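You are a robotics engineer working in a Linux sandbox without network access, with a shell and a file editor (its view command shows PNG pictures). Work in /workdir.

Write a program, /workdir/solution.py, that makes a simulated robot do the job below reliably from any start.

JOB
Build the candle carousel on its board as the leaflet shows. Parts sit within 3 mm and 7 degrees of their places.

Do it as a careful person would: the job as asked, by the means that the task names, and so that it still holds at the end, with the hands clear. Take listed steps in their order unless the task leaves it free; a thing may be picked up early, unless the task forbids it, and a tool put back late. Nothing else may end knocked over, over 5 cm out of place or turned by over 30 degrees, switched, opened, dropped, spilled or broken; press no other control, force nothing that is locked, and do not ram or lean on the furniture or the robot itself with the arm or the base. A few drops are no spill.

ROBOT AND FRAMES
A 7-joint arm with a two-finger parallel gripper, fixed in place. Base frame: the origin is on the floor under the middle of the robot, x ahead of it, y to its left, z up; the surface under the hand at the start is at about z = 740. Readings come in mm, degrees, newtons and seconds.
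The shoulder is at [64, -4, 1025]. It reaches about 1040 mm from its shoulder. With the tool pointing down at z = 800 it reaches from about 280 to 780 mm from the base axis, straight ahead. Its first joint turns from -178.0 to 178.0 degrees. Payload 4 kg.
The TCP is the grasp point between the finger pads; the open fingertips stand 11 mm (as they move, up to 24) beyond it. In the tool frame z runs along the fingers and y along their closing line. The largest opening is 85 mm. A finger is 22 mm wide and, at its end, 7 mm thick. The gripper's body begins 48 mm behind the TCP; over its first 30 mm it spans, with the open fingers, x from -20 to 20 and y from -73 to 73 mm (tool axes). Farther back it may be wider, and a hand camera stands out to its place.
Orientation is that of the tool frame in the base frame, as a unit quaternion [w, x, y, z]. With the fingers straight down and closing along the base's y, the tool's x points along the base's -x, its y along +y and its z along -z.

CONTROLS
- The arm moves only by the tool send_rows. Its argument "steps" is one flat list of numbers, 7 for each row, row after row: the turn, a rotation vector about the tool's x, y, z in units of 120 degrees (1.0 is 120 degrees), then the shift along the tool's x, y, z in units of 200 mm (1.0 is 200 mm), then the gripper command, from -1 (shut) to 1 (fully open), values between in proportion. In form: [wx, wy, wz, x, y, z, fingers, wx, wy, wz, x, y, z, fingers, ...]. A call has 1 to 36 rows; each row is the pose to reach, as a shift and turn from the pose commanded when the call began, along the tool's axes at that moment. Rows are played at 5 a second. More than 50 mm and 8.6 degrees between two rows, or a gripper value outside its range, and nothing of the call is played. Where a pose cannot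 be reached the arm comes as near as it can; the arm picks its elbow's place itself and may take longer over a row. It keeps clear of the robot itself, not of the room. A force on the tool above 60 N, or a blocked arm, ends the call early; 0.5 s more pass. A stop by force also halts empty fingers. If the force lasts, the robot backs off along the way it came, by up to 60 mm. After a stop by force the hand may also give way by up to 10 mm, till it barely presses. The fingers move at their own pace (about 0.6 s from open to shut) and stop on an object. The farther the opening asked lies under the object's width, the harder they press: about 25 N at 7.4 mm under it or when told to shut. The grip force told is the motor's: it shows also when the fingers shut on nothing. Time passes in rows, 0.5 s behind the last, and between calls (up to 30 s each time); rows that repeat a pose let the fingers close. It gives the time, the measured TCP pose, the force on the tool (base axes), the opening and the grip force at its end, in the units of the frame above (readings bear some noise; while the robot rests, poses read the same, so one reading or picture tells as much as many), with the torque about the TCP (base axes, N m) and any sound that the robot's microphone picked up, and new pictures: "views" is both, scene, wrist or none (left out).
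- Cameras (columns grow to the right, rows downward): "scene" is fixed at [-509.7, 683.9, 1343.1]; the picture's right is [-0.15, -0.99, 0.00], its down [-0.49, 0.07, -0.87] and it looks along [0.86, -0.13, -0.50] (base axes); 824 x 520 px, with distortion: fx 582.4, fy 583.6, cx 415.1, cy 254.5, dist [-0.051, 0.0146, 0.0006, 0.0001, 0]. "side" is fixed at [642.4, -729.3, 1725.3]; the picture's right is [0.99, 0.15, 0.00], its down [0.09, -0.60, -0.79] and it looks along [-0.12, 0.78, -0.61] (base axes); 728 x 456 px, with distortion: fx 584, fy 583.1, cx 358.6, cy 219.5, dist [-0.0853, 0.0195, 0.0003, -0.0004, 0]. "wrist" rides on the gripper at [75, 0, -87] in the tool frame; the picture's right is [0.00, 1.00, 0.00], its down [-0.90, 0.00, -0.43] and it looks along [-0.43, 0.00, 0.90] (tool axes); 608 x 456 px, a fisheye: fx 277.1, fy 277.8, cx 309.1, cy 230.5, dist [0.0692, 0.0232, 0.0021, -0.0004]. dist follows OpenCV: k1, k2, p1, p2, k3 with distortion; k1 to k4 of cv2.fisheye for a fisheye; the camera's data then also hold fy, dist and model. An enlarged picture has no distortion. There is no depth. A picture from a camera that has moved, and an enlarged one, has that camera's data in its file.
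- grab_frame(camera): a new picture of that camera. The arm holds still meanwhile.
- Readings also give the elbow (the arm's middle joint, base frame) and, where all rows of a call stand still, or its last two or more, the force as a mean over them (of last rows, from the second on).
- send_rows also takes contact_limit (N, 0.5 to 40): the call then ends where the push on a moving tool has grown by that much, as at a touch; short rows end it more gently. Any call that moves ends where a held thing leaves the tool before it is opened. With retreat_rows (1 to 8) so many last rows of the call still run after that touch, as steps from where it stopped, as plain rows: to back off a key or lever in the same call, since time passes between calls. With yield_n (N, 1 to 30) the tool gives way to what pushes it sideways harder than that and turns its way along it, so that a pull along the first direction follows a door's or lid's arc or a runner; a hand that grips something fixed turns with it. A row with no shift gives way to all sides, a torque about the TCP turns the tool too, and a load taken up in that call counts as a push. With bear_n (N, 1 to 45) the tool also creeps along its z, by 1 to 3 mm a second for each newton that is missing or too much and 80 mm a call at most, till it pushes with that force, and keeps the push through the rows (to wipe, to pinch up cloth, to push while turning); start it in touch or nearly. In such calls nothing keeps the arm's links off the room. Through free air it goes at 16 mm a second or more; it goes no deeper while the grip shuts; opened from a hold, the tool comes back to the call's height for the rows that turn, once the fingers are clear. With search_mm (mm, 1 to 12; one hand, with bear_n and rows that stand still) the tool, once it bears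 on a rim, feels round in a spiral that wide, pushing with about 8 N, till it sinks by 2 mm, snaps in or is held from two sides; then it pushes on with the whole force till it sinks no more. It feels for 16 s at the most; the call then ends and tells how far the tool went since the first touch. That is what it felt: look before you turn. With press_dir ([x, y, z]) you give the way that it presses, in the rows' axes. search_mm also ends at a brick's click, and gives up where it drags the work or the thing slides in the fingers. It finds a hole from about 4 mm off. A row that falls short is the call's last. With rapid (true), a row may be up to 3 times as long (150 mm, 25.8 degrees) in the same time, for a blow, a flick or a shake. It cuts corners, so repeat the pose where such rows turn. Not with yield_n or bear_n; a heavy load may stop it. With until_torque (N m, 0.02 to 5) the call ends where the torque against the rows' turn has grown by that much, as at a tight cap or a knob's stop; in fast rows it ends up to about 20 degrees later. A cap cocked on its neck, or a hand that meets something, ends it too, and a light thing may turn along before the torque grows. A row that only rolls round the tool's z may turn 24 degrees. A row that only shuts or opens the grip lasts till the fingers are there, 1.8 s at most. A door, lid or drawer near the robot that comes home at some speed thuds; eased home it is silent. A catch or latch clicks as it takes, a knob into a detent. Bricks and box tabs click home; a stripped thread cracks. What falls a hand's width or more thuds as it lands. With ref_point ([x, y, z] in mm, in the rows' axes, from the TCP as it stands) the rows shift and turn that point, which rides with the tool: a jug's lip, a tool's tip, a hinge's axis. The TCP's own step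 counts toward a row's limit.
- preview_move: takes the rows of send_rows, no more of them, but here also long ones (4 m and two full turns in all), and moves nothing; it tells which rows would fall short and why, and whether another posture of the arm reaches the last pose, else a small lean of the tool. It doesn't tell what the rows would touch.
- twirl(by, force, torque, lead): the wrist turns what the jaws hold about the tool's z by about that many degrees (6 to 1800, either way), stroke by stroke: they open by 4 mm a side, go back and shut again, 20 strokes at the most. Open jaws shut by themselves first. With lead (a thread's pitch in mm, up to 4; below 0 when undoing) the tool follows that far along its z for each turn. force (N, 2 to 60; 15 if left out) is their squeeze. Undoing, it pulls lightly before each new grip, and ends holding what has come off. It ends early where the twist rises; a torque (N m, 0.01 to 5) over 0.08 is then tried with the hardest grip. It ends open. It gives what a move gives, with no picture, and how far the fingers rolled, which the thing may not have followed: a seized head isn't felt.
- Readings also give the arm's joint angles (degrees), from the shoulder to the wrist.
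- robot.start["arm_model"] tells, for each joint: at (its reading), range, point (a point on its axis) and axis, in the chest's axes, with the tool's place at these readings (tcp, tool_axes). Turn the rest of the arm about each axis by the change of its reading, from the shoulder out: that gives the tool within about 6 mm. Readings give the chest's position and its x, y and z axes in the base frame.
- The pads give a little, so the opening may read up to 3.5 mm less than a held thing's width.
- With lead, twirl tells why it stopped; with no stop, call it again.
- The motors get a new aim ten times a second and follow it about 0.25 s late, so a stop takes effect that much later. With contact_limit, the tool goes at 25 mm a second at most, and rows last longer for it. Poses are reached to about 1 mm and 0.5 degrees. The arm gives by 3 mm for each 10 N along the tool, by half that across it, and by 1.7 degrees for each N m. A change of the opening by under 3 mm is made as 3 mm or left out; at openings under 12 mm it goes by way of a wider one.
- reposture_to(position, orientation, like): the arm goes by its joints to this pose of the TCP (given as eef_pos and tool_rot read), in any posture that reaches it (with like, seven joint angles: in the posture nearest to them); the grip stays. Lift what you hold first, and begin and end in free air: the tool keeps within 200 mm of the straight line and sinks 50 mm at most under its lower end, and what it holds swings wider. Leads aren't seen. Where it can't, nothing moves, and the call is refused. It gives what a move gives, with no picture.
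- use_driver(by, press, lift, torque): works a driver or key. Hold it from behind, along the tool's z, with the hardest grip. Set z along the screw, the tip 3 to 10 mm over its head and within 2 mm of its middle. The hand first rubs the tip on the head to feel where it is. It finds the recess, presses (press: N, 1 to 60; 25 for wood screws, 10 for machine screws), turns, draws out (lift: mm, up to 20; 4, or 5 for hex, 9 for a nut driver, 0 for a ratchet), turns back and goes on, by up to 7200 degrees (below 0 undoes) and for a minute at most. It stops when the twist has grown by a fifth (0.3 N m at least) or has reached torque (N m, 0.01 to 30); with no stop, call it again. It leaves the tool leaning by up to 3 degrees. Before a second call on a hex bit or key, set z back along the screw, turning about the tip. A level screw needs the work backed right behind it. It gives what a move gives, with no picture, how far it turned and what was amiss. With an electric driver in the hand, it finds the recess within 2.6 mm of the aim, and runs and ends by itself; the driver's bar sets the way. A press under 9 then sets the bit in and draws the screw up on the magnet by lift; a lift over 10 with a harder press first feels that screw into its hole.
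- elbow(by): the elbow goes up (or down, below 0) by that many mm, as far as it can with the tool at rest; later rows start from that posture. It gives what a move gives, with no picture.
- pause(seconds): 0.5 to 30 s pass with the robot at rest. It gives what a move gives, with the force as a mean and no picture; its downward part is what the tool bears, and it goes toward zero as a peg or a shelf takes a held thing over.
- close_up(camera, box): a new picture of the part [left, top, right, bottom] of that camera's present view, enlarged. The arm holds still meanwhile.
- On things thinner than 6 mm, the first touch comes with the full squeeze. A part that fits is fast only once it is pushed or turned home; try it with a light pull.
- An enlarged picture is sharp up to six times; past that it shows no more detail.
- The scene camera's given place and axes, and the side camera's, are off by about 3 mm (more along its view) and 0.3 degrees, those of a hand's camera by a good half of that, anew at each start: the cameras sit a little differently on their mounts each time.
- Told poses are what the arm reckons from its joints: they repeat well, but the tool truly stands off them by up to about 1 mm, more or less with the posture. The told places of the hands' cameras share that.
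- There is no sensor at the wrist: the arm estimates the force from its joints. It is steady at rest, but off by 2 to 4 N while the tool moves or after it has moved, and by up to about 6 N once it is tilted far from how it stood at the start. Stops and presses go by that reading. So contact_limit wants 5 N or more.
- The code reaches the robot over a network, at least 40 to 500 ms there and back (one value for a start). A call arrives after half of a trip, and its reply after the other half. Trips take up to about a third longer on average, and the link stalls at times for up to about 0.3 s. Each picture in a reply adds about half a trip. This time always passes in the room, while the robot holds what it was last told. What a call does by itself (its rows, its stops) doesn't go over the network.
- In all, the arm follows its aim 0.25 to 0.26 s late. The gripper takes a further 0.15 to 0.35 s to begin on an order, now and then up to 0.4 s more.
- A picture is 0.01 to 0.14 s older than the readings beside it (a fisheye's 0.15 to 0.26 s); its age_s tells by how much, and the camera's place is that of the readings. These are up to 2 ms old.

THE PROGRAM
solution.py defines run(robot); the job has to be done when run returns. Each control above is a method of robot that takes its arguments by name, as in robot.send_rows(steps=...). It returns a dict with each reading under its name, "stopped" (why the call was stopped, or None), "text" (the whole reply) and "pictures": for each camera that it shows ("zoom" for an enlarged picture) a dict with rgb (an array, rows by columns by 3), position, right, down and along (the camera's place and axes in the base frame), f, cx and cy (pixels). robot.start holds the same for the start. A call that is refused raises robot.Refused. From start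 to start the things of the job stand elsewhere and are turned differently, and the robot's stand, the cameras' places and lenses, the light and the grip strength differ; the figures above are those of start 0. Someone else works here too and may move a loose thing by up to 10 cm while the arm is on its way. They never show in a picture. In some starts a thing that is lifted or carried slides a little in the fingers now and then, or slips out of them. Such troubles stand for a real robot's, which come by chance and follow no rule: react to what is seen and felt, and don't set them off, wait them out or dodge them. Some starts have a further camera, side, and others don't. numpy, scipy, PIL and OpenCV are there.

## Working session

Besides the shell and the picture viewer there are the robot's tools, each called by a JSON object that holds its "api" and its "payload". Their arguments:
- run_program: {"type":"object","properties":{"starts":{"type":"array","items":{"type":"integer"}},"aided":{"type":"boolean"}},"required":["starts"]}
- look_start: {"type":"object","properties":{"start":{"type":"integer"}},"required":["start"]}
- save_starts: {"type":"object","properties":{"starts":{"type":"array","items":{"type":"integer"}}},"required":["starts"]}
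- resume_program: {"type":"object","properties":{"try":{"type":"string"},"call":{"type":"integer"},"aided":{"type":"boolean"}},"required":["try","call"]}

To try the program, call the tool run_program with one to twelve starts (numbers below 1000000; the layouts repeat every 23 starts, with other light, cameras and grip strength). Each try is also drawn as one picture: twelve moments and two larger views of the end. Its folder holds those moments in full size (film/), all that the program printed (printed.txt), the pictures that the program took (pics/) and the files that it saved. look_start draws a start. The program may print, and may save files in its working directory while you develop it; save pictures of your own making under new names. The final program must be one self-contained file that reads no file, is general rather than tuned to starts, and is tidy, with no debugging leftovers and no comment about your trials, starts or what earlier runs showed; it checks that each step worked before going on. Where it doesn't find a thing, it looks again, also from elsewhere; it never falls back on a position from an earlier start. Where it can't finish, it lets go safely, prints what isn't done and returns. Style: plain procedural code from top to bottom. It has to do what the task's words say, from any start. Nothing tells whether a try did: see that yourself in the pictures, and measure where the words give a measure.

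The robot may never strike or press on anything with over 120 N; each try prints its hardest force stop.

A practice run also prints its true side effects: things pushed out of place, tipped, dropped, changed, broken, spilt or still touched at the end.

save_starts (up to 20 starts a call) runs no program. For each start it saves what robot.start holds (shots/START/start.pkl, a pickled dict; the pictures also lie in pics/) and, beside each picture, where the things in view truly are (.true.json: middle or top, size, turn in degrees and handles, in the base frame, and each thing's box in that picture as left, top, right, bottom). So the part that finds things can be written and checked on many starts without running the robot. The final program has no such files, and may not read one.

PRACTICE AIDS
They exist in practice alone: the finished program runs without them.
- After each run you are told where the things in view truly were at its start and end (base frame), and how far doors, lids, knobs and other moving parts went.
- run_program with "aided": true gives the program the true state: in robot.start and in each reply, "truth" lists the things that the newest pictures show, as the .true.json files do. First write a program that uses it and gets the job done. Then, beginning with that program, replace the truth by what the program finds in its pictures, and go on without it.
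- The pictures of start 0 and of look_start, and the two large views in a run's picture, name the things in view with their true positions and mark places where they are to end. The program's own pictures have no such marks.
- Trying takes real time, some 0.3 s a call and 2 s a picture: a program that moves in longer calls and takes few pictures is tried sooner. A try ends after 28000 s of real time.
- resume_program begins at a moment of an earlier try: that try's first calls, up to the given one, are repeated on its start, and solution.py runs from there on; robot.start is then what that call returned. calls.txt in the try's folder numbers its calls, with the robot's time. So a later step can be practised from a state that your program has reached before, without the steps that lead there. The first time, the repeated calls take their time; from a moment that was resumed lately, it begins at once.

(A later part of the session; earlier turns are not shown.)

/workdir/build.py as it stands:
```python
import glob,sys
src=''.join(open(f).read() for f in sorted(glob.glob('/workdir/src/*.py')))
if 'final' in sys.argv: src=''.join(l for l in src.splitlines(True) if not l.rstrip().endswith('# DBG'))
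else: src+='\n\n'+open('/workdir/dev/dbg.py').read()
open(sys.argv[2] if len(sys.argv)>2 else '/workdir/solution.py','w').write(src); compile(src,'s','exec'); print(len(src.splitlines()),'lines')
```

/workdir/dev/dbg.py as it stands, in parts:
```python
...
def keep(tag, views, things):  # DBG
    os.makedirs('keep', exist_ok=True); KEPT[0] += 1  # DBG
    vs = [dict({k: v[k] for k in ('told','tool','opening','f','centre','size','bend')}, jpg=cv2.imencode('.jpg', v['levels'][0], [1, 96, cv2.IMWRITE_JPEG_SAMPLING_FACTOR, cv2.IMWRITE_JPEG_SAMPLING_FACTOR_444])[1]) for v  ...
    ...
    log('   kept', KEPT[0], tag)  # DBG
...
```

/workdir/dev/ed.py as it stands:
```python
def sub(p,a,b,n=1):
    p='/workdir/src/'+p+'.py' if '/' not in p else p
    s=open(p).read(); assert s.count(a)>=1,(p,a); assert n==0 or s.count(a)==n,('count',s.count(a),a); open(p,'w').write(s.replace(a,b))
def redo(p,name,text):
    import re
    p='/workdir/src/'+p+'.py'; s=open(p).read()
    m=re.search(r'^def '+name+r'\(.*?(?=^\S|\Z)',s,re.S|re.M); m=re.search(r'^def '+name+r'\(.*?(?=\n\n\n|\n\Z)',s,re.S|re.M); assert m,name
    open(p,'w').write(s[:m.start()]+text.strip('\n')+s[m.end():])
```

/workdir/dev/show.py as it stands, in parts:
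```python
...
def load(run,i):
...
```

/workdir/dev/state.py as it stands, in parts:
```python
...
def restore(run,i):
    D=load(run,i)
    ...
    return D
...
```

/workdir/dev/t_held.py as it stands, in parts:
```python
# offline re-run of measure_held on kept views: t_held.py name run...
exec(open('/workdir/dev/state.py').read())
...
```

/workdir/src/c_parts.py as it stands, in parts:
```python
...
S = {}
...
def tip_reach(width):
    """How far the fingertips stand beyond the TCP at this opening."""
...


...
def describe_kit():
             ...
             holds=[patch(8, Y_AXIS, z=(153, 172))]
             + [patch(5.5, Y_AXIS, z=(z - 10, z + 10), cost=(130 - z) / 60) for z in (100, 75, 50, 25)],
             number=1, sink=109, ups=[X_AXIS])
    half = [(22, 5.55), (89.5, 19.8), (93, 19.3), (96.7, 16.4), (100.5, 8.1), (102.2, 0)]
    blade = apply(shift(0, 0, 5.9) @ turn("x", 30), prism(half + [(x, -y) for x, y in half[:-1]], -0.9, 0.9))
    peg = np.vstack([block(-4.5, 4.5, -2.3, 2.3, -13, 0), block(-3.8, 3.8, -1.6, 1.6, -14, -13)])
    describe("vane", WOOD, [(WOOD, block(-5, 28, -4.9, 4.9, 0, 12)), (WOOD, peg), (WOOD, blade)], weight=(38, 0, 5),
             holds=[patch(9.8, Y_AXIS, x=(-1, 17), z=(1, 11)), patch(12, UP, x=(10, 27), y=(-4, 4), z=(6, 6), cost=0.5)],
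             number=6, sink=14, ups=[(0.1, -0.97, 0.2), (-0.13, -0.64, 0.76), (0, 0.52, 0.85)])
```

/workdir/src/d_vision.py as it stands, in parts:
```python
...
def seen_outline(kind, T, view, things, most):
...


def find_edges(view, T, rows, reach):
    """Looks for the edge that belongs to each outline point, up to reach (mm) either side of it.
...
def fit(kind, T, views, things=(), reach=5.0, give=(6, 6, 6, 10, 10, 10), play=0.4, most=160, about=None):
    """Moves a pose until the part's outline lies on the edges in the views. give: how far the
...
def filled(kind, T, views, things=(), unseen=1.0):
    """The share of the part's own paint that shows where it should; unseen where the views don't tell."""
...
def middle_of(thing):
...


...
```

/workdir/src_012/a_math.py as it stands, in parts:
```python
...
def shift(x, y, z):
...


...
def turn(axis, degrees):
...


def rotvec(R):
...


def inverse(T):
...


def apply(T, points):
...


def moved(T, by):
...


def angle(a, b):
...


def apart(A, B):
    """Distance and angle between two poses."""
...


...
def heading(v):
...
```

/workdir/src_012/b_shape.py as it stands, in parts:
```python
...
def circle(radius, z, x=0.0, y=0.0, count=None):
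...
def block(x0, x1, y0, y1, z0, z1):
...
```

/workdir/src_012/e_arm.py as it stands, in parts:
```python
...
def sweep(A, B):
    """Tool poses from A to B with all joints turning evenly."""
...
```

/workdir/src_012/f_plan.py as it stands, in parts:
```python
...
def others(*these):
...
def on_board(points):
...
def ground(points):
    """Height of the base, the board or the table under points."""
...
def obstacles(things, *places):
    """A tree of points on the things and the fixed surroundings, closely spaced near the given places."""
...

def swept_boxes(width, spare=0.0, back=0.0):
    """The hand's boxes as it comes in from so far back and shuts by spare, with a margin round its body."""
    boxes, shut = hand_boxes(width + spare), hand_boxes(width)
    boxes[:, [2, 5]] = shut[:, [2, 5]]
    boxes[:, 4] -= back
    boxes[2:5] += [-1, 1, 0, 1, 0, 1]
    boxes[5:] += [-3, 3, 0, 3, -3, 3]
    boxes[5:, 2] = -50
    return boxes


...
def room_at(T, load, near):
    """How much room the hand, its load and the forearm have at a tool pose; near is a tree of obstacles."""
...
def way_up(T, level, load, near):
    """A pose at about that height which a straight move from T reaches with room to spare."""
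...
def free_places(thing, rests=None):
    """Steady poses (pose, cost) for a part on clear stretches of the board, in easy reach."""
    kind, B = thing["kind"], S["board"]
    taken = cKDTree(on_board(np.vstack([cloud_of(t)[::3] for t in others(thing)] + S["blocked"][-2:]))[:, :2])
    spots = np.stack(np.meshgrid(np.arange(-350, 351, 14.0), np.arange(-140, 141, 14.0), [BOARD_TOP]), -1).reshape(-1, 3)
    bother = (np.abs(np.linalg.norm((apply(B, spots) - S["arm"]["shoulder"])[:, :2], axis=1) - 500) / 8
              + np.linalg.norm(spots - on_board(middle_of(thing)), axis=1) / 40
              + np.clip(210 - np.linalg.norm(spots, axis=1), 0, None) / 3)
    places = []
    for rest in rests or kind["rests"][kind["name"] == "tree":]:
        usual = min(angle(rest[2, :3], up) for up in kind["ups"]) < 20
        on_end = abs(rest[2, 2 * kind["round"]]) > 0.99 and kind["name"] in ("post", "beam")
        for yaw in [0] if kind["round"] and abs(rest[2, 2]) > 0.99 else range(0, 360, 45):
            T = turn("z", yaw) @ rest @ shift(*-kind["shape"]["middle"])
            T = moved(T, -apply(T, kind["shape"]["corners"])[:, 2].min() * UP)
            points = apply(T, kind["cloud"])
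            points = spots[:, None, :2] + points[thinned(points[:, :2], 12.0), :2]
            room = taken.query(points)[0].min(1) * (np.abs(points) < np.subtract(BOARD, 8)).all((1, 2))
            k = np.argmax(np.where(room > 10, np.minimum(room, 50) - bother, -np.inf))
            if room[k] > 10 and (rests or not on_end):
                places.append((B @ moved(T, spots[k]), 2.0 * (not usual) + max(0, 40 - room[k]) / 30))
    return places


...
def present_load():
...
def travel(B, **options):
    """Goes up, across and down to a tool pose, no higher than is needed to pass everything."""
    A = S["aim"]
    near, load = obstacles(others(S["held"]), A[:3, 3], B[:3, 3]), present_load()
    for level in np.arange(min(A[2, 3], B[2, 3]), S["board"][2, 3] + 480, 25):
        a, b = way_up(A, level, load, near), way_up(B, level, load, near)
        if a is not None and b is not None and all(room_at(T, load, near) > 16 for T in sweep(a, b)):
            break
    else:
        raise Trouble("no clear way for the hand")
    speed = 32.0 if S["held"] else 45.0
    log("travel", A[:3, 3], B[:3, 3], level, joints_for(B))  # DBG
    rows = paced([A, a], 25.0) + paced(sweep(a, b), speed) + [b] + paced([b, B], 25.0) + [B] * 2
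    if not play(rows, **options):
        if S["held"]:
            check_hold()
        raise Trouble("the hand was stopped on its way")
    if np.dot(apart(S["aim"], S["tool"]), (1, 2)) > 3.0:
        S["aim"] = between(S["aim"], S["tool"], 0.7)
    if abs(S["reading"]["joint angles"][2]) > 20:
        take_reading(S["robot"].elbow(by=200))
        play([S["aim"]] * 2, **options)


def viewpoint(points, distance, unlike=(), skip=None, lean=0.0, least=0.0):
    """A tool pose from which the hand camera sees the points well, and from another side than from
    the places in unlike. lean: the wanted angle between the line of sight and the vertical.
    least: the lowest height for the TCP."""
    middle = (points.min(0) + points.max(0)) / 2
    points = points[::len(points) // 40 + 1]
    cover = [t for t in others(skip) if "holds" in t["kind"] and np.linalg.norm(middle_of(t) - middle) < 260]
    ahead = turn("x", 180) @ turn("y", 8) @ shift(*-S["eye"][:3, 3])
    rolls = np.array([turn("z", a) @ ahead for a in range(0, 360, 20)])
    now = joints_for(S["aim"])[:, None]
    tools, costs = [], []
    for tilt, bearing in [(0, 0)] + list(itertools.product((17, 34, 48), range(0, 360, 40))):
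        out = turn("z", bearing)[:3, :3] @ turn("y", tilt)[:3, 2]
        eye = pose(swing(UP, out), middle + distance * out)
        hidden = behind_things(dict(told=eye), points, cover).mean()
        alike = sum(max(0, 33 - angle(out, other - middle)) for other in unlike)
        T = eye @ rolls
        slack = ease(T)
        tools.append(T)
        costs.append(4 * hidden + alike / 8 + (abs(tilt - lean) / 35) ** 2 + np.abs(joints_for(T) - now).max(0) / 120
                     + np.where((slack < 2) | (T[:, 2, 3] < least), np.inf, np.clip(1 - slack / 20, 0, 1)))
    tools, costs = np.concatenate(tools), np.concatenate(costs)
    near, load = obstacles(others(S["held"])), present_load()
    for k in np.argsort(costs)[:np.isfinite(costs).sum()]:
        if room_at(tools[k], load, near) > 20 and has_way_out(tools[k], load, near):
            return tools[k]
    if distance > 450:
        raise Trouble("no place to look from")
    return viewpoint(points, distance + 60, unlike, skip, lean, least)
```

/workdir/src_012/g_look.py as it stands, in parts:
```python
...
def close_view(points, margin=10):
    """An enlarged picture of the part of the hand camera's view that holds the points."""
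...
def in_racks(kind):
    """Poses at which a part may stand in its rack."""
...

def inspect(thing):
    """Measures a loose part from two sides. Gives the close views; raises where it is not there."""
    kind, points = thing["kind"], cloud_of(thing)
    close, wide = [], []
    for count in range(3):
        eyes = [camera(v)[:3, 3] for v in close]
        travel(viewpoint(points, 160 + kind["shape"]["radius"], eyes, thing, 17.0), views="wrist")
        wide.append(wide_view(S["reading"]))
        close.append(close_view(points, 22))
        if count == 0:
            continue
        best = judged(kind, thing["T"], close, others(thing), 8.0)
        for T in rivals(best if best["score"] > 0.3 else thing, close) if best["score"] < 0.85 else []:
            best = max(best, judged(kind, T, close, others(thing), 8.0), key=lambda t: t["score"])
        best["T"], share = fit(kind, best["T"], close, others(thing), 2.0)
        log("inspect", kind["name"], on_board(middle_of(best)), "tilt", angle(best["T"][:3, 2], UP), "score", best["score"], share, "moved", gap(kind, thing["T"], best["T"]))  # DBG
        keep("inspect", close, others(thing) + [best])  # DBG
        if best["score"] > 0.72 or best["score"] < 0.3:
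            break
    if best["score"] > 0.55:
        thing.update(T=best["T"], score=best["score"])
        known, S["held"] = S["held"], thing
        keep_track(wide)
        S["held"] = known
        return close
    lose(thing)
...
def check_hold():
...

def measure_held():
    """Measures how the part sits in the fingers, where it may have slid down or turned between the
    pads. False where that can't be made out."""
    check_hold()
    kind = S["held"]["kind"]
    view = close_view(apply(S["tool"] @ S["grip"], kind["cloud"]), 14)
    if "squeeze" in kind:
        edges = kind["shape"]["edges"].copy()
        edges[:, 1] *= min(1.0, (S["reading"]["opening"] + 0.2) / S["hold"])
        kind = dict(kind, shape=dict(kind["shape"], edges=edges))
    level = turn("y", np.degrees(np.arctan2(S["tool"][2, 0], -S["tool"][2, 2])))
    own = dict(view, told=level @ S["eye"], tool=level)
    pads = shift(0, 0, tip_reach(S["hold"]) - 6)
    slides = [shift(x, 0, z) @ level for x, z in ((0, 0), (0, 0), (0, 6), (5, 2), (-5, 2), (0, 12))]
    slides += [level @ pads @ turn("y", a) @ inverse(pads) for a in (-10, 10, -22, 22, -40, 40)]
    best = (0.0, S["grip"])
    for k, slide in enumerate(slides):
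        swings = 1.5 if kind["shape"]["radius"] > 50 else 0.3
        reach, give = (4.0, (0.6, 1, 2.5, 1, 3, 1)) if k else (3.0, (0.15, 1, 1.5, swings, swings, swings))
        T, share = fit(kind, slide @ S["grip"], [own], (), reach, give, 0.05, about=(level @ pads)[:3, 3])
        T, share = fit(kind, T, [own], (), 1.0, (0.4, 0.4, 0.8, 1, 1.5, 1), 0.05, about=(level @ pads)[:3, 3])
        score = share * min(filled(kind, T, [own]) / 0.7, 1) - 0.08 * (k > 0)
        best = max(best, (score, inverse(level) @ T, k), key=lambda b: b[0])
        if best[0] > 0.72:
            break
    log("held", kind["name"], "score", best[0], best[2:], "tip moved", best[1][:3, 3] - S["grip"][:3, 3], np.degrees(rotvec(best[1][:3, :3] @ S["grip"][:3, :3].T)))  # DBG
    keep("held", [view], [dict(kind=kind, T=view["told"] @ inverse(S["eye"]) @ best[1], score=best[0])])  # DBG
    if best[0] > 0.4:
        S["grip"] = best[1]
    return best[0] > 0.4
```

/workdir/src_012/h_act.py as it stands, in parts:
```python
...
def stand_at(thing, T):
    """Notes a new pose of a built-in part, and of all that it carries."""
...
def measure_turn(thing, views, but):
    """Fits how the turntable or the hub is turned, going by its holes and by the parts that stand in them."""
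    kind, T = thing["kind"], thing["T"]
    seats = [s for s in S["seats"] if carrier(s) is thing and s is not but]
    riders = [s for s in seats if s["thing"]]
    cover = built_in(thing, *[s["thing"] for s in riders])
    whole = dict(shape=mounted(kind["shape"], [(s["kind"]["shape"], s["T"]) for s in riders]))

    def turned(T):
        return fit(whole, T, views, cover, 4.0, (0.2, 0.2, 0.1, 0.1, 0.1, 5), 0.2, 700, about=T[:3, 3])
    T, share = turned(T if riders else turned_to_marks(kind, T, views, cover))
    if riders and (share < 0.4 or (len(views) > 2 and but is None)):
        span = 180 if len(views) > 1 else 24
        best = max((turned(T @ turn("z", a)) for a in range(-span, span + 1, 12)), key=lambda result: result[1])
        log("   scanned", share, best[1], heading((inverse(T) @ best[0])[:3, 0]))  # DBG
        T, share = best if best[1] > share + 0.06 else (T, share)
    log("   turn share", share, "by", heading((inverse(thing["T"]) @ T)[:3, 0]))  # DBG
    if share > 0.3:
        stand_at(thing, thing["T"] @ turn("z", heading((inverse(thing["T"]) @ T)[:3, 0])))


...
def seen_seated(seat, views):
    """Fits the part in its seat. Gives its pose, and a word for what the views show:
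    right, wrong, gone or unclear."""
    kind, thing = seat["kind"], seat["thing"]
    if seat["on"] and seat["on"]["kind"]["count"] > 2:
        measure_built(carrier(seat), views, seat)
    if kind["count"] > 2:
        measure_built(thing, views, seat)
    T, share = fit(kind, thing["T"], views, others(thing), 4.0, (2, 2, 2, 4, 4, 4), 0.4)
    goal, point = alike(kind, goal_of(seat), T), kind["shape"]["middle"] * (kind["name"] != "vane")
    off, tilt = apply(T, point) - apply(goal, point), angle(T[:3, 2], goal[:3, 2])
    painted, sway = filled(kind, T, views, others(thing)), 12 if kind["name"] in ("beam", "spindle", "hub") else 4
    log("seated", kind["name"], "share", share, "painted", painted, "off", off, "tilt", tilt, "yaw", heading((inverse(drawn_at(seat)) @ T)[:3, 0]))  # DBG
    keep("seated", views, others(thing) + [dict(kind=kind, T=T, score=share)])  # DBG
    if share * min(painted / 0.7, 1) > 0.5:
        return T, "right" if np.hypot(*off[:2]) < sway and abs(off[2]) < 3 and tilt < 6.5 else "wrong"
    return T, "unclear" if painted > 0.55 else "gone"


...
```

```bash
cd /workdir && cat > /tmp/e1.py <<'E'
exec(open('/workdir/dev/ed.py').read())
# 8 vane rests
sub('c_parts','ups=[(0.1, -0.97, 0.2), (-0.13, -0.64, 0.76), (0, 0.52, 0.85)])','ups=[(0.1, -0.97, 0.2), (-0.13, -0.64, 0.76), (0, 0.3, -0.95)])')
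sub('f_plan','''        usual = min(angle(rest[2, :3], up) for up in kind["ups"]) < 20
        on_end = abs(rest[2, 2 * kind["round"]]) > 0.99 and kind["name"] in ("post", "beam")
''','''        usual = min(angle(rest[2, :3], up) for up in kind["ups"]) < 15
        on_end = abs(rest[2, 2 * kind["round"]]) > 0.99 and kind["name"] in ("post", "beam")
        if not rests and (on_end or (kind["name"] == "vane" and not usual)):
            continue
''')
sub('f_plan','''            if room[k] > 10 and (rests or not on_end):
                places.append((B @ moved(T, spots[k]), 2.0 * (not usual) + max(0, 40 - room[k]) / 30))''','''            if room[k] > 10:
                far = np.linalg.norm(spots[k] - on_board(middle_of(thing)))
                places.append((B @ moved(T, spots[k]), 2.0 * (not usual) + max(0, 40 - room[k]) / 30 + far / 600))''')
# 1 peg side
sub('g_look','''def inspect(thing):''','''def with_peg(kind, T, views, things):
    """A vane looks the same upside down but for its peg: gives the one of the two poses in which that shows."""
    def evidence(T):
        peg = apply(T, block(-4, 4, -2, 2, -14, -14))
        total = -8.0 * np.clip((ground(peg) - peg[:, 2]).max() - 2.5, 0, 3)
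        for view in views:
            rows = seen_outline(kind, T, view, things, 300)
            rows = rows[rows[:, 2] < -3]
            if len(rows):
                offset, trust, size = find_edges(view, T, rows, 1.5)[2:]
                total += np.sum((np.abs(offset) < np.hypot(1.5 * size, 0.5)) * np.clip(trust / 0.3, 0, 1) - 0.4)
        log("   peg", total)  # DBG
        return total
    return max(T, T @ shift(0, 0, 11.9) @ turn("x", 180), key=evidence)


def inspect(thing):''')
sub('g_look','''        best["T"], share = fit(kind, best["T"], close, others(thing), 2.0)
''','''        best["T"], share = fit(kind, best["T"], close, others(thing), 2.0)
        if kind["name"] == "vane":
            best["T"], share = fit(kind, with_peg(kind, best["T"], close, others(thing)), close, others(thing), 1.5)
''')
E
python /tmp/e1.py && python build.py && cat > dev/t_peg.py <<'E'
exec(open('/workdir/dev/state.py').read())
for run in sys.argv[1:]:
    for f in sorted(glob.glob(f'runs/{run}/keep/*_inspect.pkl')):
        i=int(f.split('/')[-1][:3])
        if pickle.load(open(f,'rb'))['things'][-1]['name']!='vane': continue
        D=restore(run,i); t=D['things'][-1]; L=[]
        def log(*a): L.append(round(a[1],1))
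        T=with_peg(t['kind'],t['T'],D['views'],others(t)); u=t['T'][2,:3]
        print(run[4:],i,'score',round(t['score'],2),'roll',round(np.degrees(np.arctan2(u[1],u[2]))),L,'FLIP' if T is not t['T'] else '')
E
python dev/t_peg.py 012_start{0,1,2,3,4,6,8,9} 2>&1 | tail -80
```

```text
2102 lines
start0 100 score 0.89 roll -2 [np.float64(3.6), np.float64(2.0)] 
start0 107 score 0.96 roll -2 [np.float64(3.6), np.float64(-2.2)] 
start0 114 score 0.97 roll -2 [np.float64(3.6), np.float64(-2.7)] 
start0 121 score 0.9 roll -1 [np.float64(3.6), np.float64(-3.8)] 
start0 128 score 0.9 roll -81 [np.float64(37.4), np.float64(1.7)] 
start0 132 score 0.9 roll -35 [np.float64(17.4), np.float64(6.6)] 
start0 139 score 0.92 roll -17 [np.float64(28.1), np.float64(2.4)] 
start0 143 score 0.02 roll 76 [np.float64(-23.0), np.float64(-22.9)] FLIP
start0 145 score 0.94 roll 168 [np.float64(30.8), np.float64(-24.3)] 
start0 149 score 0.9 roll 9 [np.float64(29.8), np.float64(4.1)] 
start0 153 score 0.93 roll -102 [np.float64(24.4), np.float64(4.0)] 
start0 268 score 0.0 roll -10 [np.float64(-5.8), np.float64(-20.2)] 
start0 270 score 0.93 roll 153 [np.float64(26.0), np.float64(-23.3)] 
start0 274 score 0.84 roll 47 [np.float64(27.4), np.float64(4.1)] 
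start0 278 score 0.87 roll -98 [np.float64(21.0), np.float64(4.5)] 
start1 129 score 0.93 roll -2 [np.float64(6.0), np.float64(-2.2)] 
start1 136 score 0.94 roll -2 [np.float64(3.6), np.float64(-4.9)] 
start1 143 score 0.95 roll -2 [np.float64(3.6), np.float64(-1.8)] 
start2 90 score 0.92 roll 0 [np.float64(3.6), np.float64(-4.7)] 
start2 97 score 0.98 roll -2 [np.float64(3.6), np.float64(-4.3)] 
start2 104 score 0.95 roll -2 [np.float64(3.6), np.float64(0.7)] 
start2 111 score 0.97 roll -2 [np.float64(3.6), np.float64(-0.3)] 
start2 118 score 0.92 roll -32 [np.float64(39.4), np.float64(-0.0)] 
start2 125 score 0.98 roll -1 [np.float64(3.6), np.float64(0.6)] 
start3 107 score 0.93 roll 1 [np.float64(3.6), np.float64(-2.4)] 
start3 114 score 0.98 roll -2 [np.float64(3.6), np.float64(-3.6)] 
start3 121 score 0.96 roll -2 [np.float64(3.6), np.float64(0.0)] 
start3 128 score 0.91 roll -80 [np.float64(41.8), np.float64(2.8)] 
start3 132 score 0.95 roll -2 [np.float64(3.6), np.float64(-0.3)] 
start3 139 score 0.88 roll -35 [np.float64(21.8), np.float64(8.2)] 
start3 146 score 0.94 roll -1 [np.float64(3.6), np.float64(0.9)] 
start4 100 score 0.94 roll -2 [np.float64(3.6), np.float64(2.4)] 
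start4 109 score 0.95 roll -2 [np.float64(3.6), np.float64(-0.2)] 
start4 116 score 0.97 roll -2 [np.float64(3.6), np.float64(-1.7)] 
start4 123 score 0.98 roll -1 [np.float64(3.6), np.float64(-2.7)] 
start4 130 score 0.91 roll -80 [np.float64(40.4), np.float64(2.1)] 
start4 134 score 0.91 roll -80 [np.float64(32.2), np.float64(2.3)] 
start4 138 score 0.89 roll -34 [np.float64(24.4), np.float64(-0.5)] 
start4 145 score 0.96 roll -2 [np.float64(3.6), np.float64(-3.2)] 
start6 86 score 0.94 roll -2 [np.float64(6.0), np.float64(-4.1)] 
start6 93 score 0.95 roll -2 [np.float64(3.6), np.float64(-6.3)] 
start6 100 score 0.96 roll -2 [np.float64(3.6), np.float64(-4.3)] 
start6 107 score 0.88 roll -80 [np.float64(22.9), np.float64(1.8)] 
start6 111 score 0.89 roll -80 [np.float64(34.7), np.float64(1.5)] 
start6 115 score 0.94 roll -34 [np.float64(19.0), np.float64(2.7)] 
start6 122 score 0.91 roll -2 [np.float64(10.2), np.float64(3.0)] 
start6 129 score 0.97 roll -2 [np.float64(3.6), np.float64(-4.4)] 
start6 371 score 0.0 roll -73 [np.float64(-22.4), np.float64(-22.1)] FLIP
start6 374 score 0.0 roll -124 [np.float64(-19.9), np.float64(-17.8)] FLIP
start6 378 score 0.16 roll 74 [np.float64(-15.0), np.float64(-11.4)] FLIP
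start6 382 score 0.31 roll 148 [np.float64(-6.3), np.float64(-30.4)] 
start6 383 score 0.28 roll 148 [np.float64(-17.4), np.float64(-26.1)] 
start6 386 score 0.25 roll -102 [np.float64(-17.7), np.float64(-14.4)] FLIP
start6 390 score 0.32 roll -78 [np.float64(-14.0), np.float64(-24.7)] 
start6 391 score 0.24 roll -69 [np.float64(-39.0), np.float64(-32.3)] FLIP
start6 395 score 0.34 roll -27 [np.float64(-20.9), np.float64(-22.0)] 
start6 396 score 0.26 roll 144 [np.float64(-27.5), np.float64(-27.8)] 
start8 116 score 0.95 roll -1 [np.float64(6.0), np.float64(-2.8)] 
start8 123 score 0.97 roll -2 [np.float64(3.6), np.float64(-5.6)] 
start8 130 score 0.95 roll -2 [np.float64(3.6), np.float64(-3.1)] 
start8 137 score 0.97 roll -1 [np.float64(3.6), np.float64(-5.2)] 
start8 144 score 0.9 roll -2 [np.float64(10.2), np.float64(4.5)] 
start8 151 score 0.91 roll -34 [np.float64(25.2), np.float64(1.4)] 
start9 119 score 0.87 roll -1 [np.float64(3.6), np.float64(1.5)] 
start9 143 score 0.89 roll 178 [np.float64(-1.3), np.float64(3.6)] FLIP
start9 170 score 0.91 roll -80 [np.float64(41.0), np.float64(2.8)] 
start9 174 score 0.95 roll -2 [np.float64(3.6), np.float64(-2.9)] 
start9 183 score 0.96 roll -2 [np.float64(3.6), np.float64(0.5)] 
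start9 190 score 0.92 roll 0 [np.float64(3.6), np.float64(4.8)] FLIP
```

```bash
cd /workdir && cat > /tmp/e2.py <<'E'
exec(open('/workdir/dev/ed.py').read())
sub('g_look','''        total = -8.0 * np.clip((ground(peg) - peg[:, 2]).max() - 2.5, 0, 3)
''','''        total = 12.0 * any(apart(T, A)[0] < 8 and T[2, 2] > 0.9 for A in in_racks(kind))
        total -= 8.0 * np.clip((ground(peg) - peg[:, 2]).max() - 2.5, 0, 3)
''')
E
python /tmp/e2.py; python dev/t_peg.py 012_start{0,9} 2>&1 | tail -8; dev/lg2 012_start6 | sed -n '/kept 129/,/kept 140/p' | head -60
```

```text
start0 274 score 0.84 roll 47 [np.float64(27.4), np.float64(4.1)] 
start0 278 score 0.87 roll -98 [np.float64(21.0), np.float64(4.5)] 
start9 119 score 0.87 roll -1 [np.float64(15.6), np.float64(1.5)] 
start9 143 score 0.89 roll 178 [np.float64(-1.3), np.float64(15.6)] FLIP
start9 170 score 0.91 roll -80 [np.float64(41.0), np.float64(2.8)] 
start9 174 score 0.95 roll -2 [np.float64(15.6), np.float64(-2.9)] 
start9 183 score 0.96 roll -2 [np.float64(15.6), np.float64(0.5)] 
start9 190 score 0.92 roll 0 [np.float64(15.6), np.float64(4.8)] 
```

```bash
cd /workdir && cat dev/lg; grep -h "^held" runs/012_start*/log.txt | awk '{n[$2]++; s[$2]+=$4; if($4<0.6) low[$2]++} END{for(k in n) print k,n[k],s[k]/n[k],low[k]}'; grep -h "^insert" runs/012_start*/log.txt | awk '{h=$6; n[$2]++; if(h>2) f[$2]++} END{for(k in n) print k,n[k],f[k]}';  for r in runs/012_start*; do grep -h "^insert" $r/log.txt | awk -v r=$r '$6>2{print r,$0}' | cut -c9-150; done
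```

```text
#!/bin/bash
# lg RUN [pattern]: filtered log with kept indices joined on
awk '/^   kept/{printf " #%s", $2; next} /^reading|aim error|^   try|^travel|^found|lined up/{next} {printf "\n%s", $0}' /workdir/runs/$1/log.txt | sed 's/  */ /g; s/\[ /[/g' | cut -c1-190
spindle 27 0.887037 
vane 118 0.889661 5
tealight 72 0.883194 2
beam 20 0.7735 1
hub 24 0.89 
turntable 16 0.904375 
tree 58 0.840517 1
post 35 0.823429 1
spindle 8 
vane 47 6
tealight 32 
beam 11 3
hub 14 6
turntable 8 
tree 24 
post 17 1
_start0 insert beam (0.0, 0.0) height 7.63 force [0.4, 0.4, 0.6] side [ 0.68 -0.31]
_start0 insert vane (0.0, 0.0) height 12.2 force [0.2, 2.0, 1.1] side [ 0.68 -0.1 ]
_start0 insert vane (0.0, 0.0) height 5.64 force [0.7, 1.7, 13.1] side [2.48 0.38]
_start0 insert vane (1.8, 0.0) height 12.25 force [0.6, 2.2, 2.5] side [1.62 0.83]
_start0 insert vane (-1.8, 0.0) height 12.29 force [0.5, 1.3, 2.8] side [0.89 0.41]
_start0 insert vane (0.0, 1.8) height 4.1 force [-0.4, 0.6, 8.6] side [-0.15  0.4 ]
_start0 insert vane (0.0, -1.8) height 13.29 force [-0.9, 1.8, 2.7] side [1.24 0.67]
_start8 insert post (0.0, 0.0) height 12.79 force [-2.1, 2.3, 1.3] side [1.11 2.4 ]
_start8 insert beam (0.0, 0.0) height 7.73 force [-0.9, -0.3, 1.8] side [0.73 1.01]
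_start8 insert beam (0.0, 0.0) height 7.63 force [-1.5, -0.3, 2.3] side [0.26 1.85]
_start8 insert hub (0.0, 0.0) height 26.51 force [-1.6, -0.1, 1.3] side [0.89 1.33]
_start8 insert hub (0.0, 0.0) height 19.98 force [-1.5, 0.7, 1.6] side [1.37 1.27]
_start8 insert hub (1.8, 0.0) height 26.77 force [-1.1, 1.4, 3.0] side [-0.09  0.39]
_start8 insert hub (-1.8, 0.0) height 26.56 force [-1.3, -1.5, 1.3] side [-0.12  0.95]
_start8 insert hub (0.0, 1.8) height 26.56 force [-1.2, 1.2, 1.9] side [0.4  1.67]
_start8 insert hub (0.0, -1.8) height 26.73 force [-1.1, -2.2, 2.5] side [0.7  1.28]
```

```bash
cd /workdir && dev/lg 012_start8 | grep -n -A45 "=== seat hub go 1" | cut -c1-175; dev/lg 012_start6 | grep -A14 "#129" | cut -c1-175
```

```text
147:=== seat hub go 1 t 793.6 cpu 60.56
148-inspect hub [-140.92 -41.66 9.13] tilt 0.09 score 0.96 0.98 moved 1.59 #93
149-plan hub 0.62 (0.35, 0.1, 0.18) spare 10.0 tilts 0.09 0.02 tcp in part [-0. -0. 45.]
150-last look hub painted 0.96 share 0.93 moved 0.59 #94
151-held hub score 0.92 (0.0,) tip moved [0.46 0.24 0.26] [-0.11 0.33 0.03] #95
152-built spindle share 0.96 moved [-0.08 0.39 -0. ] [-0.1 0.14 0. ] yaw 0.11 at [0.25 -0.91 17.98] tilt 0.18 #96
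153-held hub score 0.87 (0.0,) tip moved [0.15 0.01 -0.31] [-0.04 -0.06 -0.06] #97
154-insert hub (0.0, 0.0) height 26.51 force [-1.6, -0.1, 1.3] side [0.89 1.33]
155-built spindle share 0.95 moved [-0.32 0.21 0.01] [0.02 -0.04 0. ] yaw 0.11 at [-0.12 -0.99 17.99] tilt 0.13 #98
156-held hub score 0.86 (0.0,) tip moved [0.05 0. -0.18] [-0.01 -0.11 -0.02] #99
157-insert hub (0.0, 0.0) height 19.98 force [-1.5, 0.7, 1.6] side [1.37 1.27]
158-built spindle share 0.95 moved [-0.03 0.15 0. ] [0.18 0.19 -0. ] yaw 0.11 at [-0.25 -0.91 17.99] tilt 0.32 #100
159-held hub score 0.78 (9.0,) tip moved [10.27 -0.15 -3.98] [0.32 22.6 -0.17] #101
160-insert hub (1.8, 0.0) height 26.77 force [-1.1, 1.4, 3.0] side [-0.09 0.39]
161-built spindle share 0.95 moved [-0.21 -0.14 0.02] [0.19 0.04 -0. ] yaw 0.11 at [-0.31 -1.16 18.01] tilt 0.45 #102
162-held hub score 0.81 (0.0,) tip moved [-0.11 -0.01 -0. ] [-0.15 -0.22 -0.02] #103
163-insert hub (-1.8, 0.0) height 26.56 force [-1.3, -1.5, 1.3] side [-0.12 0.95]
164-built spindle share 0.92 moved [-0.01 0.44 0.07] [-0.08 -0.07 0. ] yaw 0.11 at [-0.63 -0.85 18.07] tilt 0.34 #104
165-held hub score 0.88 (0.0,) tip moved [-0.01 -0.02 0.06] [0.08 -0.1 -0.04] #105
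166-insert hub (0.0, 1.8) height 26.56 force [-1.2, 1.2, 1.9] side [0.4 1.67]
167-built spindle share 0.88 moved [0.11 -0.03 0.02] [0.15 -0.09 -0. ] yaw 0.11 at [-0.52 -0.79 18.09] tilt 0.4 #106
168-held hub score 0.88 (0.0,) tip moved [-0.02 -0. -0. ] [0.01 -0.05 -0.02] #107
169-insert hub (0.0, -1.8) height 26.73 force [-1.1, -2.2, 2.5] side [0.7 1.28]
170-TROUBLE the hub does not go into its seat
171-held hub score 0.81 (0.0,) tip moved [-0.01 0.03 -0.06] [-0.01 -0.03 -0.07] #108
172-laid hub 0.81
173-=== seat hub go 2 t 952.9 cpu 65.9
174-inspect hub [-211.63 -85.92 8.92] tilt 0.38 score 0.97 0.98 moved 3.24 #109
175-plan hub 0.55 (0.35, 0.03, 0.17) spare 10.0 tilts 0.38 0.4 tcp in part [-0. -0. 45.]
176-last look hub painted 0.99 share 0.97 moved 0.5 #110
177-held hub score 0.92 (0.0,) tip moved [0.4 0.16 0.07] [-0.11 0.37 -0.09] #111
178-built spindle share 0.96 moved [-0. 0.21 -0.02] [-0.01 0.09 -0. ] yaw 0.11 at [-0.67 -0.65 18.07] tilt 0.44 #112
179-held hub score 0.94 (0.0,) tip moved [0.1 0.03 -0.24] [-0.03 -0.08 -0.04] #113
180-insert hub (0.0, 0.0) height 0.34 force [-0.8, 0.1, 6.2] side [0.36 0.02]
181- turn share 0.94 by 0.04
182-built hub share 0.94 moved [-0.09 -0.33 0.1 ] [-0.07 0.09 0.04] yaw 0.14 at [0.58 -1.07 166.17] tilt 0.46 #114
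183-seated hub share 0.94 painted 0.99 off [0.13 -0.03 0.94] tilt 0.2 yaw 0.02 #115
184-=== seat vane go 1 t 1001.8 cpu 68.02
185-inspect vane [-124.4 83.65 -1.28] tilt 1.97 score 0.95 0.96 moved 0.9 #116
186-plan vane 1.1 (0.59, 0.24, 0.28) spare 10.0 tilts 16.42 15.46 tcp in part [14.55 0. 30.45]
187-last look vane painted 1.0 share 0.97 moved 0.39 #117
188-held vane score 0.96 (0.0,) tip moved [0.33 0.16 0.27] [-0.47 0.36 0.04] #118
189- turn share 0.95 by -0.0
190-built hub share 0.94 moved [-0.17 -0.05 0.19] [-0.08 -0.02 -0. ] yaw 0.14 at [0.49 -1.23 166.35] tilt 0.4 #119
191-held vane score 0.94 (0.0,) tip moved [0.17 -0.09 -0.15] [0.28 0.21 -0. ] #120
192-insert vane (0.0, 0.0) height -0.66 force [-2.3, -0.5, 7.0] side [0.45 0.38]
inspect vane [-354.82 82.08 -0.81] tilt 2.26 score 0.97 0.98 moved 2.07 #129
plan vane 1.64 (1.08, 0.29, 0.27) spare 10.0 tilts 2.26 0.28 tcp in part [13. 0. 30.65]
last look vane painted 1.0 share 0.94 moved 0.38 #130
held vane score 0.82 (0.0,) tip moved [-0.04 0.26 0.52] [-1.94 0.01 -0.12] #131
 turn share 0.71 by 0.07
built hub share 0.85 moved [-0.27 -0.39 0.06] [-0.11 0.04 0.07] yaw -0.84 at [-1.33 0.7 166.89] tilt 0.4 #132
held vane score 0.58 (10.0,) tip moved [-11.53 0.37 4.71] [-0.03 -39.97 0.24] #133
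insert vane (0.0, 0.0) height -1.0 force [0.4, -2.7, 1.3] side [0.15 0.25]
 turn share 0.58 by -0.79
built hub share 0.75 moved [4. 5.22 -0.03] [-0.04 0.31 -0.79] yaw -1.63 at [-2.21 7.22 166.86] tilt 0.54 #134
seated vane share 0.13 painted 0.09 off [-2.07 0.46 -0.08] tilt 0.11 yaw -0.57 #135
 turn share 0.62 by 0.36
built hub share 0.78 moved [0.03 0.04 0.08] [-0.7 0.36 0.36] yaw -1.27 at [-2.22 7.27 166.93] tilt 1.33 #136
seated vane share 0.1 painted 0.05 off [-2.04 0.64 -1.44] tilt 1.42 yaw 0.73 #137
 turn share 0.69 by 0.15
```

```bash
cd /workdir && awk '/=== seat hub go 1/,/=== seat vane/' runs/012_start8/log.txt | grep -E "lined up|^insert|aim error|^reading" | cut -c1-200 | sed -n 14,50p
```

```text
reading 820.5 [255.16 470.1  798.2 ] [-2.5, -0.1, 1.1] 18.0 27.5 [69.9, 43.1, 4.5, 92.5, -4.7, 44.4, -45.9] None []
   aim error [ 0.6  0.8 -0.2] 0.26 3 {}
reading 823.2 [255.26 469.8  828.5 ] [-2.3, 0.6, -1.4] 18.0 26.2 [70.0, 40.2, 4.7, 91.2, -4.4, 48.5, -46.2] None []
   aim error [0.7 0.5 0.1] 0.26 9 {}
reading 828.9 [ 353.86  369.6  1022.  ] [-2.5, 1.0, 0.3] 18.0 26.2 [51.6, 23.7, 0.5, 80.8, -0.3, 75.6, -5.8] None []
   aim error [ 0.1  0.1 -0.5] 0.26 19 {}
reading 832.0 [ 383.36  399.3  1022.3 ] [-0.1, -1.7, -1.0] 18.0 27.2 [51.1, 29.4, 0.7, 71.5, -0.4, 79.2, -5.2] None []
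   aim error [-0.   0.  -0.2] 0.26 7 {}
reading 834.5 [ 384.06  399.5  1016.3 ] [0.3, 0.0, 0.5] 18.0 26.7 [50.9, 29.9, 0.6, 71.8, -0.6, 78.9, -5.0] None []
   aim error [ 0.4 -0.3 -0.1] 0.14 4 {}
   lined up [ 0.26 -0.43]
reading 836.2 [ 383.26  400.6  1009.8 ] [-1.4, -2.1, 0.2] 18.0 26.8 [51.2, 29.9, 0.6, 73.1, -0.3, 77.2, -5.3] None []
   aim error [-0.   0.4 -0.5] 0.44 4 {}
   lined up [-0.13  0.85]
reading 838.9 [ 384.06  400.9  1007.7 ] [-1.6, -0.1, 1.3] 18.0 27.1 [51.2, 29.7, 0.5, 73.7, -0.2, 76.3, -5.4] stopped in row 8: the force on the tool changed by as much as was asked; the commanded pos
   aim error [ 0.8  0.7 28. ] 0.8 23 {'contact_limit': 10}
insert hub (0.0, 0.0) height 26.51 force [-1.6, -0.1, 1.3] side [0.89 1.33]
reading 841.1 [ 383.56  400.7  1022.  ] [-0.9, -0.7, -0.9] 18.0 26.6 [51.0, 29.5, 0.4, 71.4, -0.4, 79.2, -5.3] None []
   aim error [ 0.3  0.5 -0.2] 0.5 6 {}
reading 843.7 [ 353.66  369.8  1022.1 ] [-1.7, -2.4, 2.4] 18.0 27.3 [51.0, 23.7, -0.3, 80.8, -0.1, 75.7, -6.0] None []
   aim error [-0.3 -0.3 -0.1] 0.41 8 {}
reading 846.8 [ 383.76  399.6  1021.8 ] [-1.9, -1.5, -1.4] 18.0 26.7 [50.5, 29.5, -0.1, 71.5, -0.2, 79.2, -5.4] None []
   aim error [ 0.1 -0.3 -0.4] 0.31 7 {}
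reading 849.3 [ 383.26  400.5  1016.6 ] [-1.4, 0.0, 0.1] 18.0 26.8 [50.6, 29.6, -0.2, 72.2, -0.2, 78.3, -5.5] None []
   aim error [0.3 0.3 0.2] 0.57 4 {}
   lined up [0.3 0.7]
reading 851.1 [ 382.76  399.3  1009.4 ] [-1.3, 1.0, 0.9] 18.0 26.5 [50.3, 30.0, -0.4, 72.8, -0.3, 77.7, -4.8] None []
   aim error [-0.1 -0.3 -0.4] 0.27 4 {}
   lined up [-0.61 -0.68]
reading 855.5 [ 384.16  401.   1001.  ] [-1.5, 0.7, 1.6] 17.7 26.7 [50.5, 30.1, -0.4, 74.3, 0.2, 75.4, -5.3] stopped in row 17: the force on the tool changed by as much as was asked; the commanded pos
   aim error [ 1.3  1.4 21.5] 0.95 23 {'contact_limit': 16}
insert hub (0.0, 0.0) height 19.98 force [-1.5, 0.7, 1.6] side [1.37 1.27]
reading 858.1 [ 382.96  399.8  1021.3 ] [-2.9, -1.3, -1.3] 17.7 26.5 [50.3, 29.6, -0.6, 71.5, 0.0, 79.3, -5.1] None []
   aim error [ 0.1  0.2 -0.7] 0.43 8 {}
reading 860.7 [ 353.46  370.6  1021.2 ] [-1.7, 0.5, 3.1] 17.7 26.8 [50.4, 23.8, -1.2, 80.7, 0.2, 75.6, -6.3] None []
   aim error [ 0.   0.4 -0.8] 0.22 8 {}
reading 863.8 [ 382.96  400.5  1021.2 ] [-1.0, -0.4, 0.5] 17.7 26.5 [50.1, 29.6, -1.0, 71.5, 0.2, 79.1, -5.8] None []
```

```bash
cd /workdir && cat > /tmp/e3.py <<'E'
exec(open('/workdir/dev/ed.py').read())
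# 2 measure_held
redo('g_look','measure_held','''
def measure_held():
    """Measures how the part sits in the fingers, where it may have slid down or turned between the
    pads. False where that can't be made out."""
    check_hold()
    kind = S["held"]["kind"]
    view = close_view(apply(S["tool"] @ S["grip"], kind["cloud"]), 14)
    if "squeeze" in kind:
        edges = kind["shape"]["edges"].copy()
        edges[:, 1] *= min(1.0, (S["reading"]["opening"] + 0.2) / S["hold"])
        kind = dict(kind, shape=dict(kind["shape"], edges=edges))
    level = turn("y", np.degrees(np.arctan2(S["tool"][2, 0], -S["tool"][2, 2])))
    own, before = dict(view, told=level @ S["eye"], tool=level), level @ S["grip"]
    pads = shift(0, 0, tip_reach(S["hold"]) - 6)
    slides = [shift(x, 0, z) @ level for x, z in ((0, 0), (0, 0), (0, 6), (5, 2), (-5, 2), (0, 12))]
    slides += [level @ pads @ turn("y", a) @ inverse(pads) for a in (-10, 10, -22, 22, -40, 40)]
    best, shown = (0.0, before), len(seen_outline(kind, before, own, (), 160)) + 1
    for k, slide in enumerate(slides):
        swings = 1.5 if kind["shape"]["radius"] > 50 else 0.3
        reach, give = (4.0, (0.6, 1, 2.5, 1, 3, 1)) if k else (3.0, (0.15, 1, 1.5, swings, swings, swings))
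        T, share = fit(kind, slide @ S["grip"], [own], (), reach, give, 0.05, about=(level @ pads)[:3, 3])
        T, share = fit(kind, T, [own], (), 1.0, (0.4, 0.4, 0.8, 1, 1.5, 1), 0.05, about=(level @ pads)[:3, 3])
        share *= min(1.0, len(seen_outline(kind, T, own, (), 160)) / shown + 0.3)
        score = share * min(filled(kind, T, [own]) / 0.7, 1) - (k > 0) * (0.07 + apart(T, before)[1] / 400)
        best = max(best, (score, T, k), key=lambda b: b[0])
        if best[0] > 0.72:
            break
    log("held", kind["name"], "score", best[0], best[2:], "tip moved", best[1][:3, 3] - before[:3, 3], np.degrees(rotvec(best[1][:3, :3] @ before[:3, :3].T)))  # DBG
    keep("held", [view], [dict(kind=kind, T=view["told"] @ inverse(S["eye"]) @ inverse(level) @ best[1], score=best[0])])  # DBG
    sure = best[0] > (0.4 if np.dot(apart(best[1], before), (1, 1)) < 5 else 0.5)
    if sure:
        S["grip"] = inverse(level) @ best[1]
    return sure
''')
# 3 halo
sub('f_plan','''def swept_boxes(''','''def with_rotor(near):
    """The obstacles, and with them all the room that the vanes take as the hub turns."""
    hubs = [t["T"] for t in S["things"] if t["seat"] and t["kind"]["name"] == "hub"]
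    disc = np.vstack([circle(r, z, count=r // 2) for r in range(12, 127, 14) for z in (16, 31)])
    return cKDTree(np.vstack([near.data] + [apply(T, disc) for T in hubs])) if hubs else near


def swept_boxes(''')
sub('f_plan','''    for level in np.arange(min(A[2, 3], B[2, 3]), S["board"][2, 3] + 480, 25):
        a, b = way_up(A, level, load, near), way_up(B, level, load, near)
        if a is not None and b is not None and all(room_at(T, load, near) > 16 for T in sweep(a, b)):''','''    wide = with_rotor(near)
    for level in np.arange(min(A[2, 3], B[2, 3]), S["board"][2, 3] + 480, 25):
        a, b = (way_up(T, level, load, near, wide) for T in (A, B))
        if a is not None and b is not None and all(room_at(T, load, wide) > 16 for T in sweep(a, b)):''')
sub('f_plan','''    near, load = obstacles(others(S["held"])), present_load()
    for k in np.argsort(costs)''','''    near, load = with_rotor(obstacles(others(S["held"]))), present_load()
    for k in np.argsort(costs)''')
sub('f_plan','''        a, b = (way_up(T, level, load, near, wide) for T in (A, B))
''','''        a, b = way_up(A, level, load, wide), way_up(B, level, load, wide)
        a, b = (way_up(T, level, load, near) if top is None else top for T, top in ((A, a), (B, b)))
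''')
# 4, 5
sub('h_act','''    return T, "unclear" if painted > 0.55 else "gone"''','''    return T, "gone" if painted < 0.3 or (painted < 0.55 and share < 0.45) else "unclear"''')
sub('h_act','''    if share > 0.3:
        stand_at(thing, thing["T"] @ turn("z", heading((inverse(thing["T"]) @ T)[:3, 0])))''','''    degrees = heading((inverse(thing["T"]) @ T)[:3, 0])
    if share > (0.3 if abs(degrees) < 1.5 else 0.5):
        stand_at(thing, thing["T"] @ turn("z", degrees))''')
E
python /tmp/e3.py; python build.py; python dev/t_held.py vane 012_start6:131,133 012_start0:275,276,277,279,280 012_start9; python dev/t_held.py hub 012_start8;  grep -h "^seated" runs/012_start*/log.txt | awk '$4<0.62||$6<0.6{print $2,$4,$6}' | sort | uniq -c | sort -k2,2 -k4n | awk '{printf "%s:%s/%s ", $2,$3,$4}' | fold -w 200
```

```text
2115 lines
start6 131 was 0.82 held vane score 0.88 (0,) tip moved [-0.02  0.28  0.5 ] [-2.    0.03 -0.11]
start6 133 was 0.58 held vane score 0.69 (0,) tip moved [-0.07 -0.   -0.06] [ 0.31 -0.2   0.04]
start0 276 was 0.27 held vane score 0.32 (0,) tip moved [ 0.14 -0.04 -0.3 ] [2.25 0.93 0.15]
start0 277 was 0.48 held vane score 0.48 (1,) tip moved [-0.67  0.32 -0.3 ] [ 0.12  1.95 -0.  ]
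start0 280 was 0.76 held vane score 0.89 (0,) tip moved [-0.18 -0.08  0.25] [ 1.45 -0.05  0.62]
start9 145 was 0.84 held vane score 0.84 (0,) tip moved [ 0.13 -0.09  0.35] [0.81 0.48 0.13]
start9 146 was 0.78 held vane score 0.78 (0,) tip moved [0.16 0.02 0.19] [0.54 0.35 0.03]
start9 147 was 0.75 held vane score 0.77 (0,) tip moved [-0.07 -0.01 -0.98] [-0.75 -0.55  0.34]
start9 172 was 0.94 held vane score 0.96 (0,) tip moved [-0.1  -0.16 -0.72] [-1.21 -0.65  0.31]
start9 173 was 0.95 held vane score 0.95 (0,) tip moved [ 0.04  0.02 -0.03] [-0.06  0.12 -0.1 ]
start9 176 was 0.96 held vane score 0.97 (0,) tip moved [ 0.31 -0.13  0.33] [0.45 1.   0.11]
start9 178 was 0.93 held vane score 0.93 (0,) tip moved [-0.08  0.01 -0.01] [-0.12 -0.1   0.02]
start9 185 was 0.96 held vane score 0.95 (0,) tip moved [0.13 0.06 0.54] [-0.66  0.8   0.11]
start9 187 was 0.95 held vane score 0.97 (0,) tip moved [ 0.08 -0.    0.61] [-0.34  0.33 -0.  ]
start9 192 was 0.96 held vane score 0.96 (0,) tip moved [ 0.25 -0.05  0.16] [-0.02  0.69  0.15]
start8 95 was 0.92 held hub score 0.89 (0,) tip moved [0.42 0.34 0.31] [-0.21  0.33 -0.1 ]
start8 97 was 0.87 held hub score 0.86 (0,) tip moved [ 0.15  0.   -0.31] [-0.03 -0.04 -0.05]
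start8 99 was 0.86 held hub score 0.86 (0,) tip moved [ 0.04  0.01 -0.18] [-0.01 -0.14 -0.02]
start8 101 was 0.78 held hub score 0.74 (9,) tip moved [10.28 -0.15 -3.92] [ 0.31 22.61 -0.17]
start8 103 was 0.81 held hub score 0.85 (0,) tip moved [-0.1  -0.   -0.03] [-0.15 -0.2  -0.1 ]
start8 105 was 0.88 held hub score 0.85 (0,) tip moved [-0.05 -0.01  0.06] [ 0.07 -0.12 -0.02]
start8 107 was 0.88 held hub score 0.91 (0,) tip moved [-0.03  0.01 -0.01] [ 0.01 -0.08 -0.03]
start8 108 was 0.81 held hub score 0.85 (0,) tip moved [ 0.01  0.03 -0.05] [-0.   -0.02 -0.09]
start8 111 was 0.92 held hub score 0.92 (0,) tip moved [0.4  0.19 0.06] [-0.13  0.36 -0.13]
start8 113 was 0.94 held hub score 0.93 (0,) tip moved [ 0.1   0.03 -0.24] [-0.03 -0.09 -0.05]
spindle:0.63/0.46 spindle:0.65/0.56 spindle:0.68/0.59 turntable:0.89/0.47 turntable:0.9/0.48 turntable:0.87/0.49 turntable:0.88/0.49 turntable:0.91/0.5 turntable:0.88/0.51 turntable:0.89/0.51 turntabl
e:0.86/0.52 turntable:0.88/0.52 turntable:0.9/0.52 turntable:0.89/0.53 turntable:0.91/0.53 vane:0.09/0.03 vane:0.1/0.05 vane:0.13/0.09 vane:0.11/0.11 vane:0.12/0.11 vane:0.62/0.4 vane:0.62/0.43 vane:0
.5/0.46 vane:0.65/0.48 
```

```bash
cd /workdir && python dev/show.py 012_start0 276 277 276r 277r c=4 f=0.8; dev/lg 012_start0 | grep -B3 -A14 "#276" | cut -c1-170
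```

```text
inspect vane [-195.31 -125.33 36.55] tilt 89.81 score 0.84 0.85 moved 1.03 #274
plan vane 10.64 (0.58, 4.17, 5.89) spare 10.0 tilts 29.75 29.99 tcp in part [25.37 0. 21.8 ]
last look vane painted 0.99 share 0.78 moved 0.44 #275
held vane score 0.27 (4.0,) tip moved [-5.56 -0.28 -0.73] [-0.19 -1.62 0.04] #276
held vane score 0.48 (1.0,) tip moved [-0.55 0.29 -0.79] [0.03 1.86 -0.01] #277
laid vane 1.77
=== seat vane go 9 t 1813.9 cpu 289.57
inspect vane [-197.26 -126.9 36.35] tilt 90.02 score 0.87 0.89 moved 2.3 #278
plan vane 3.15 (0.66, 1.29, 1.21) spare 10.0 tilts 45.02 44.47 tcp in part [26.77 0. 24.77]
last look vane painted 0.92 share 0.95 moved 0.66 #279
held vane score 0.76 (0.0,) tip moved [-0.24 -0. 0.04] [0.56 -0.01 1.42] #280
 turn share 0.47 by 0.36
built hub share 0.9 moved [0.09 0.35 0.03] [0.09 -0.38 0.36] yaw 0.11 at [0.48 0.38 166.34] tilt 0.76 #281
held vane score 0.79 (0.0,) tip moved [-0.12 -0.12 -0.13] [-0.1 -0.14 0.32] #282
insert vane (0.0, 0.0) height 0.53 force [-0.8, 2.7, 6.1] side [1.26 -0.14]
 turn share 0.48 by 0.11
built hub share 0.79 moved [-0.35 -1.94 -0.19] [0.11 0.18 0.11] yaw 0.22 at [1.61 -1.24 166.15] tilt 0.93 #283
seated vane share 0.95 painted 1.0 off [-0.21 0.09 0.15] tilt 2.74 yaw 0.18 #284
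```

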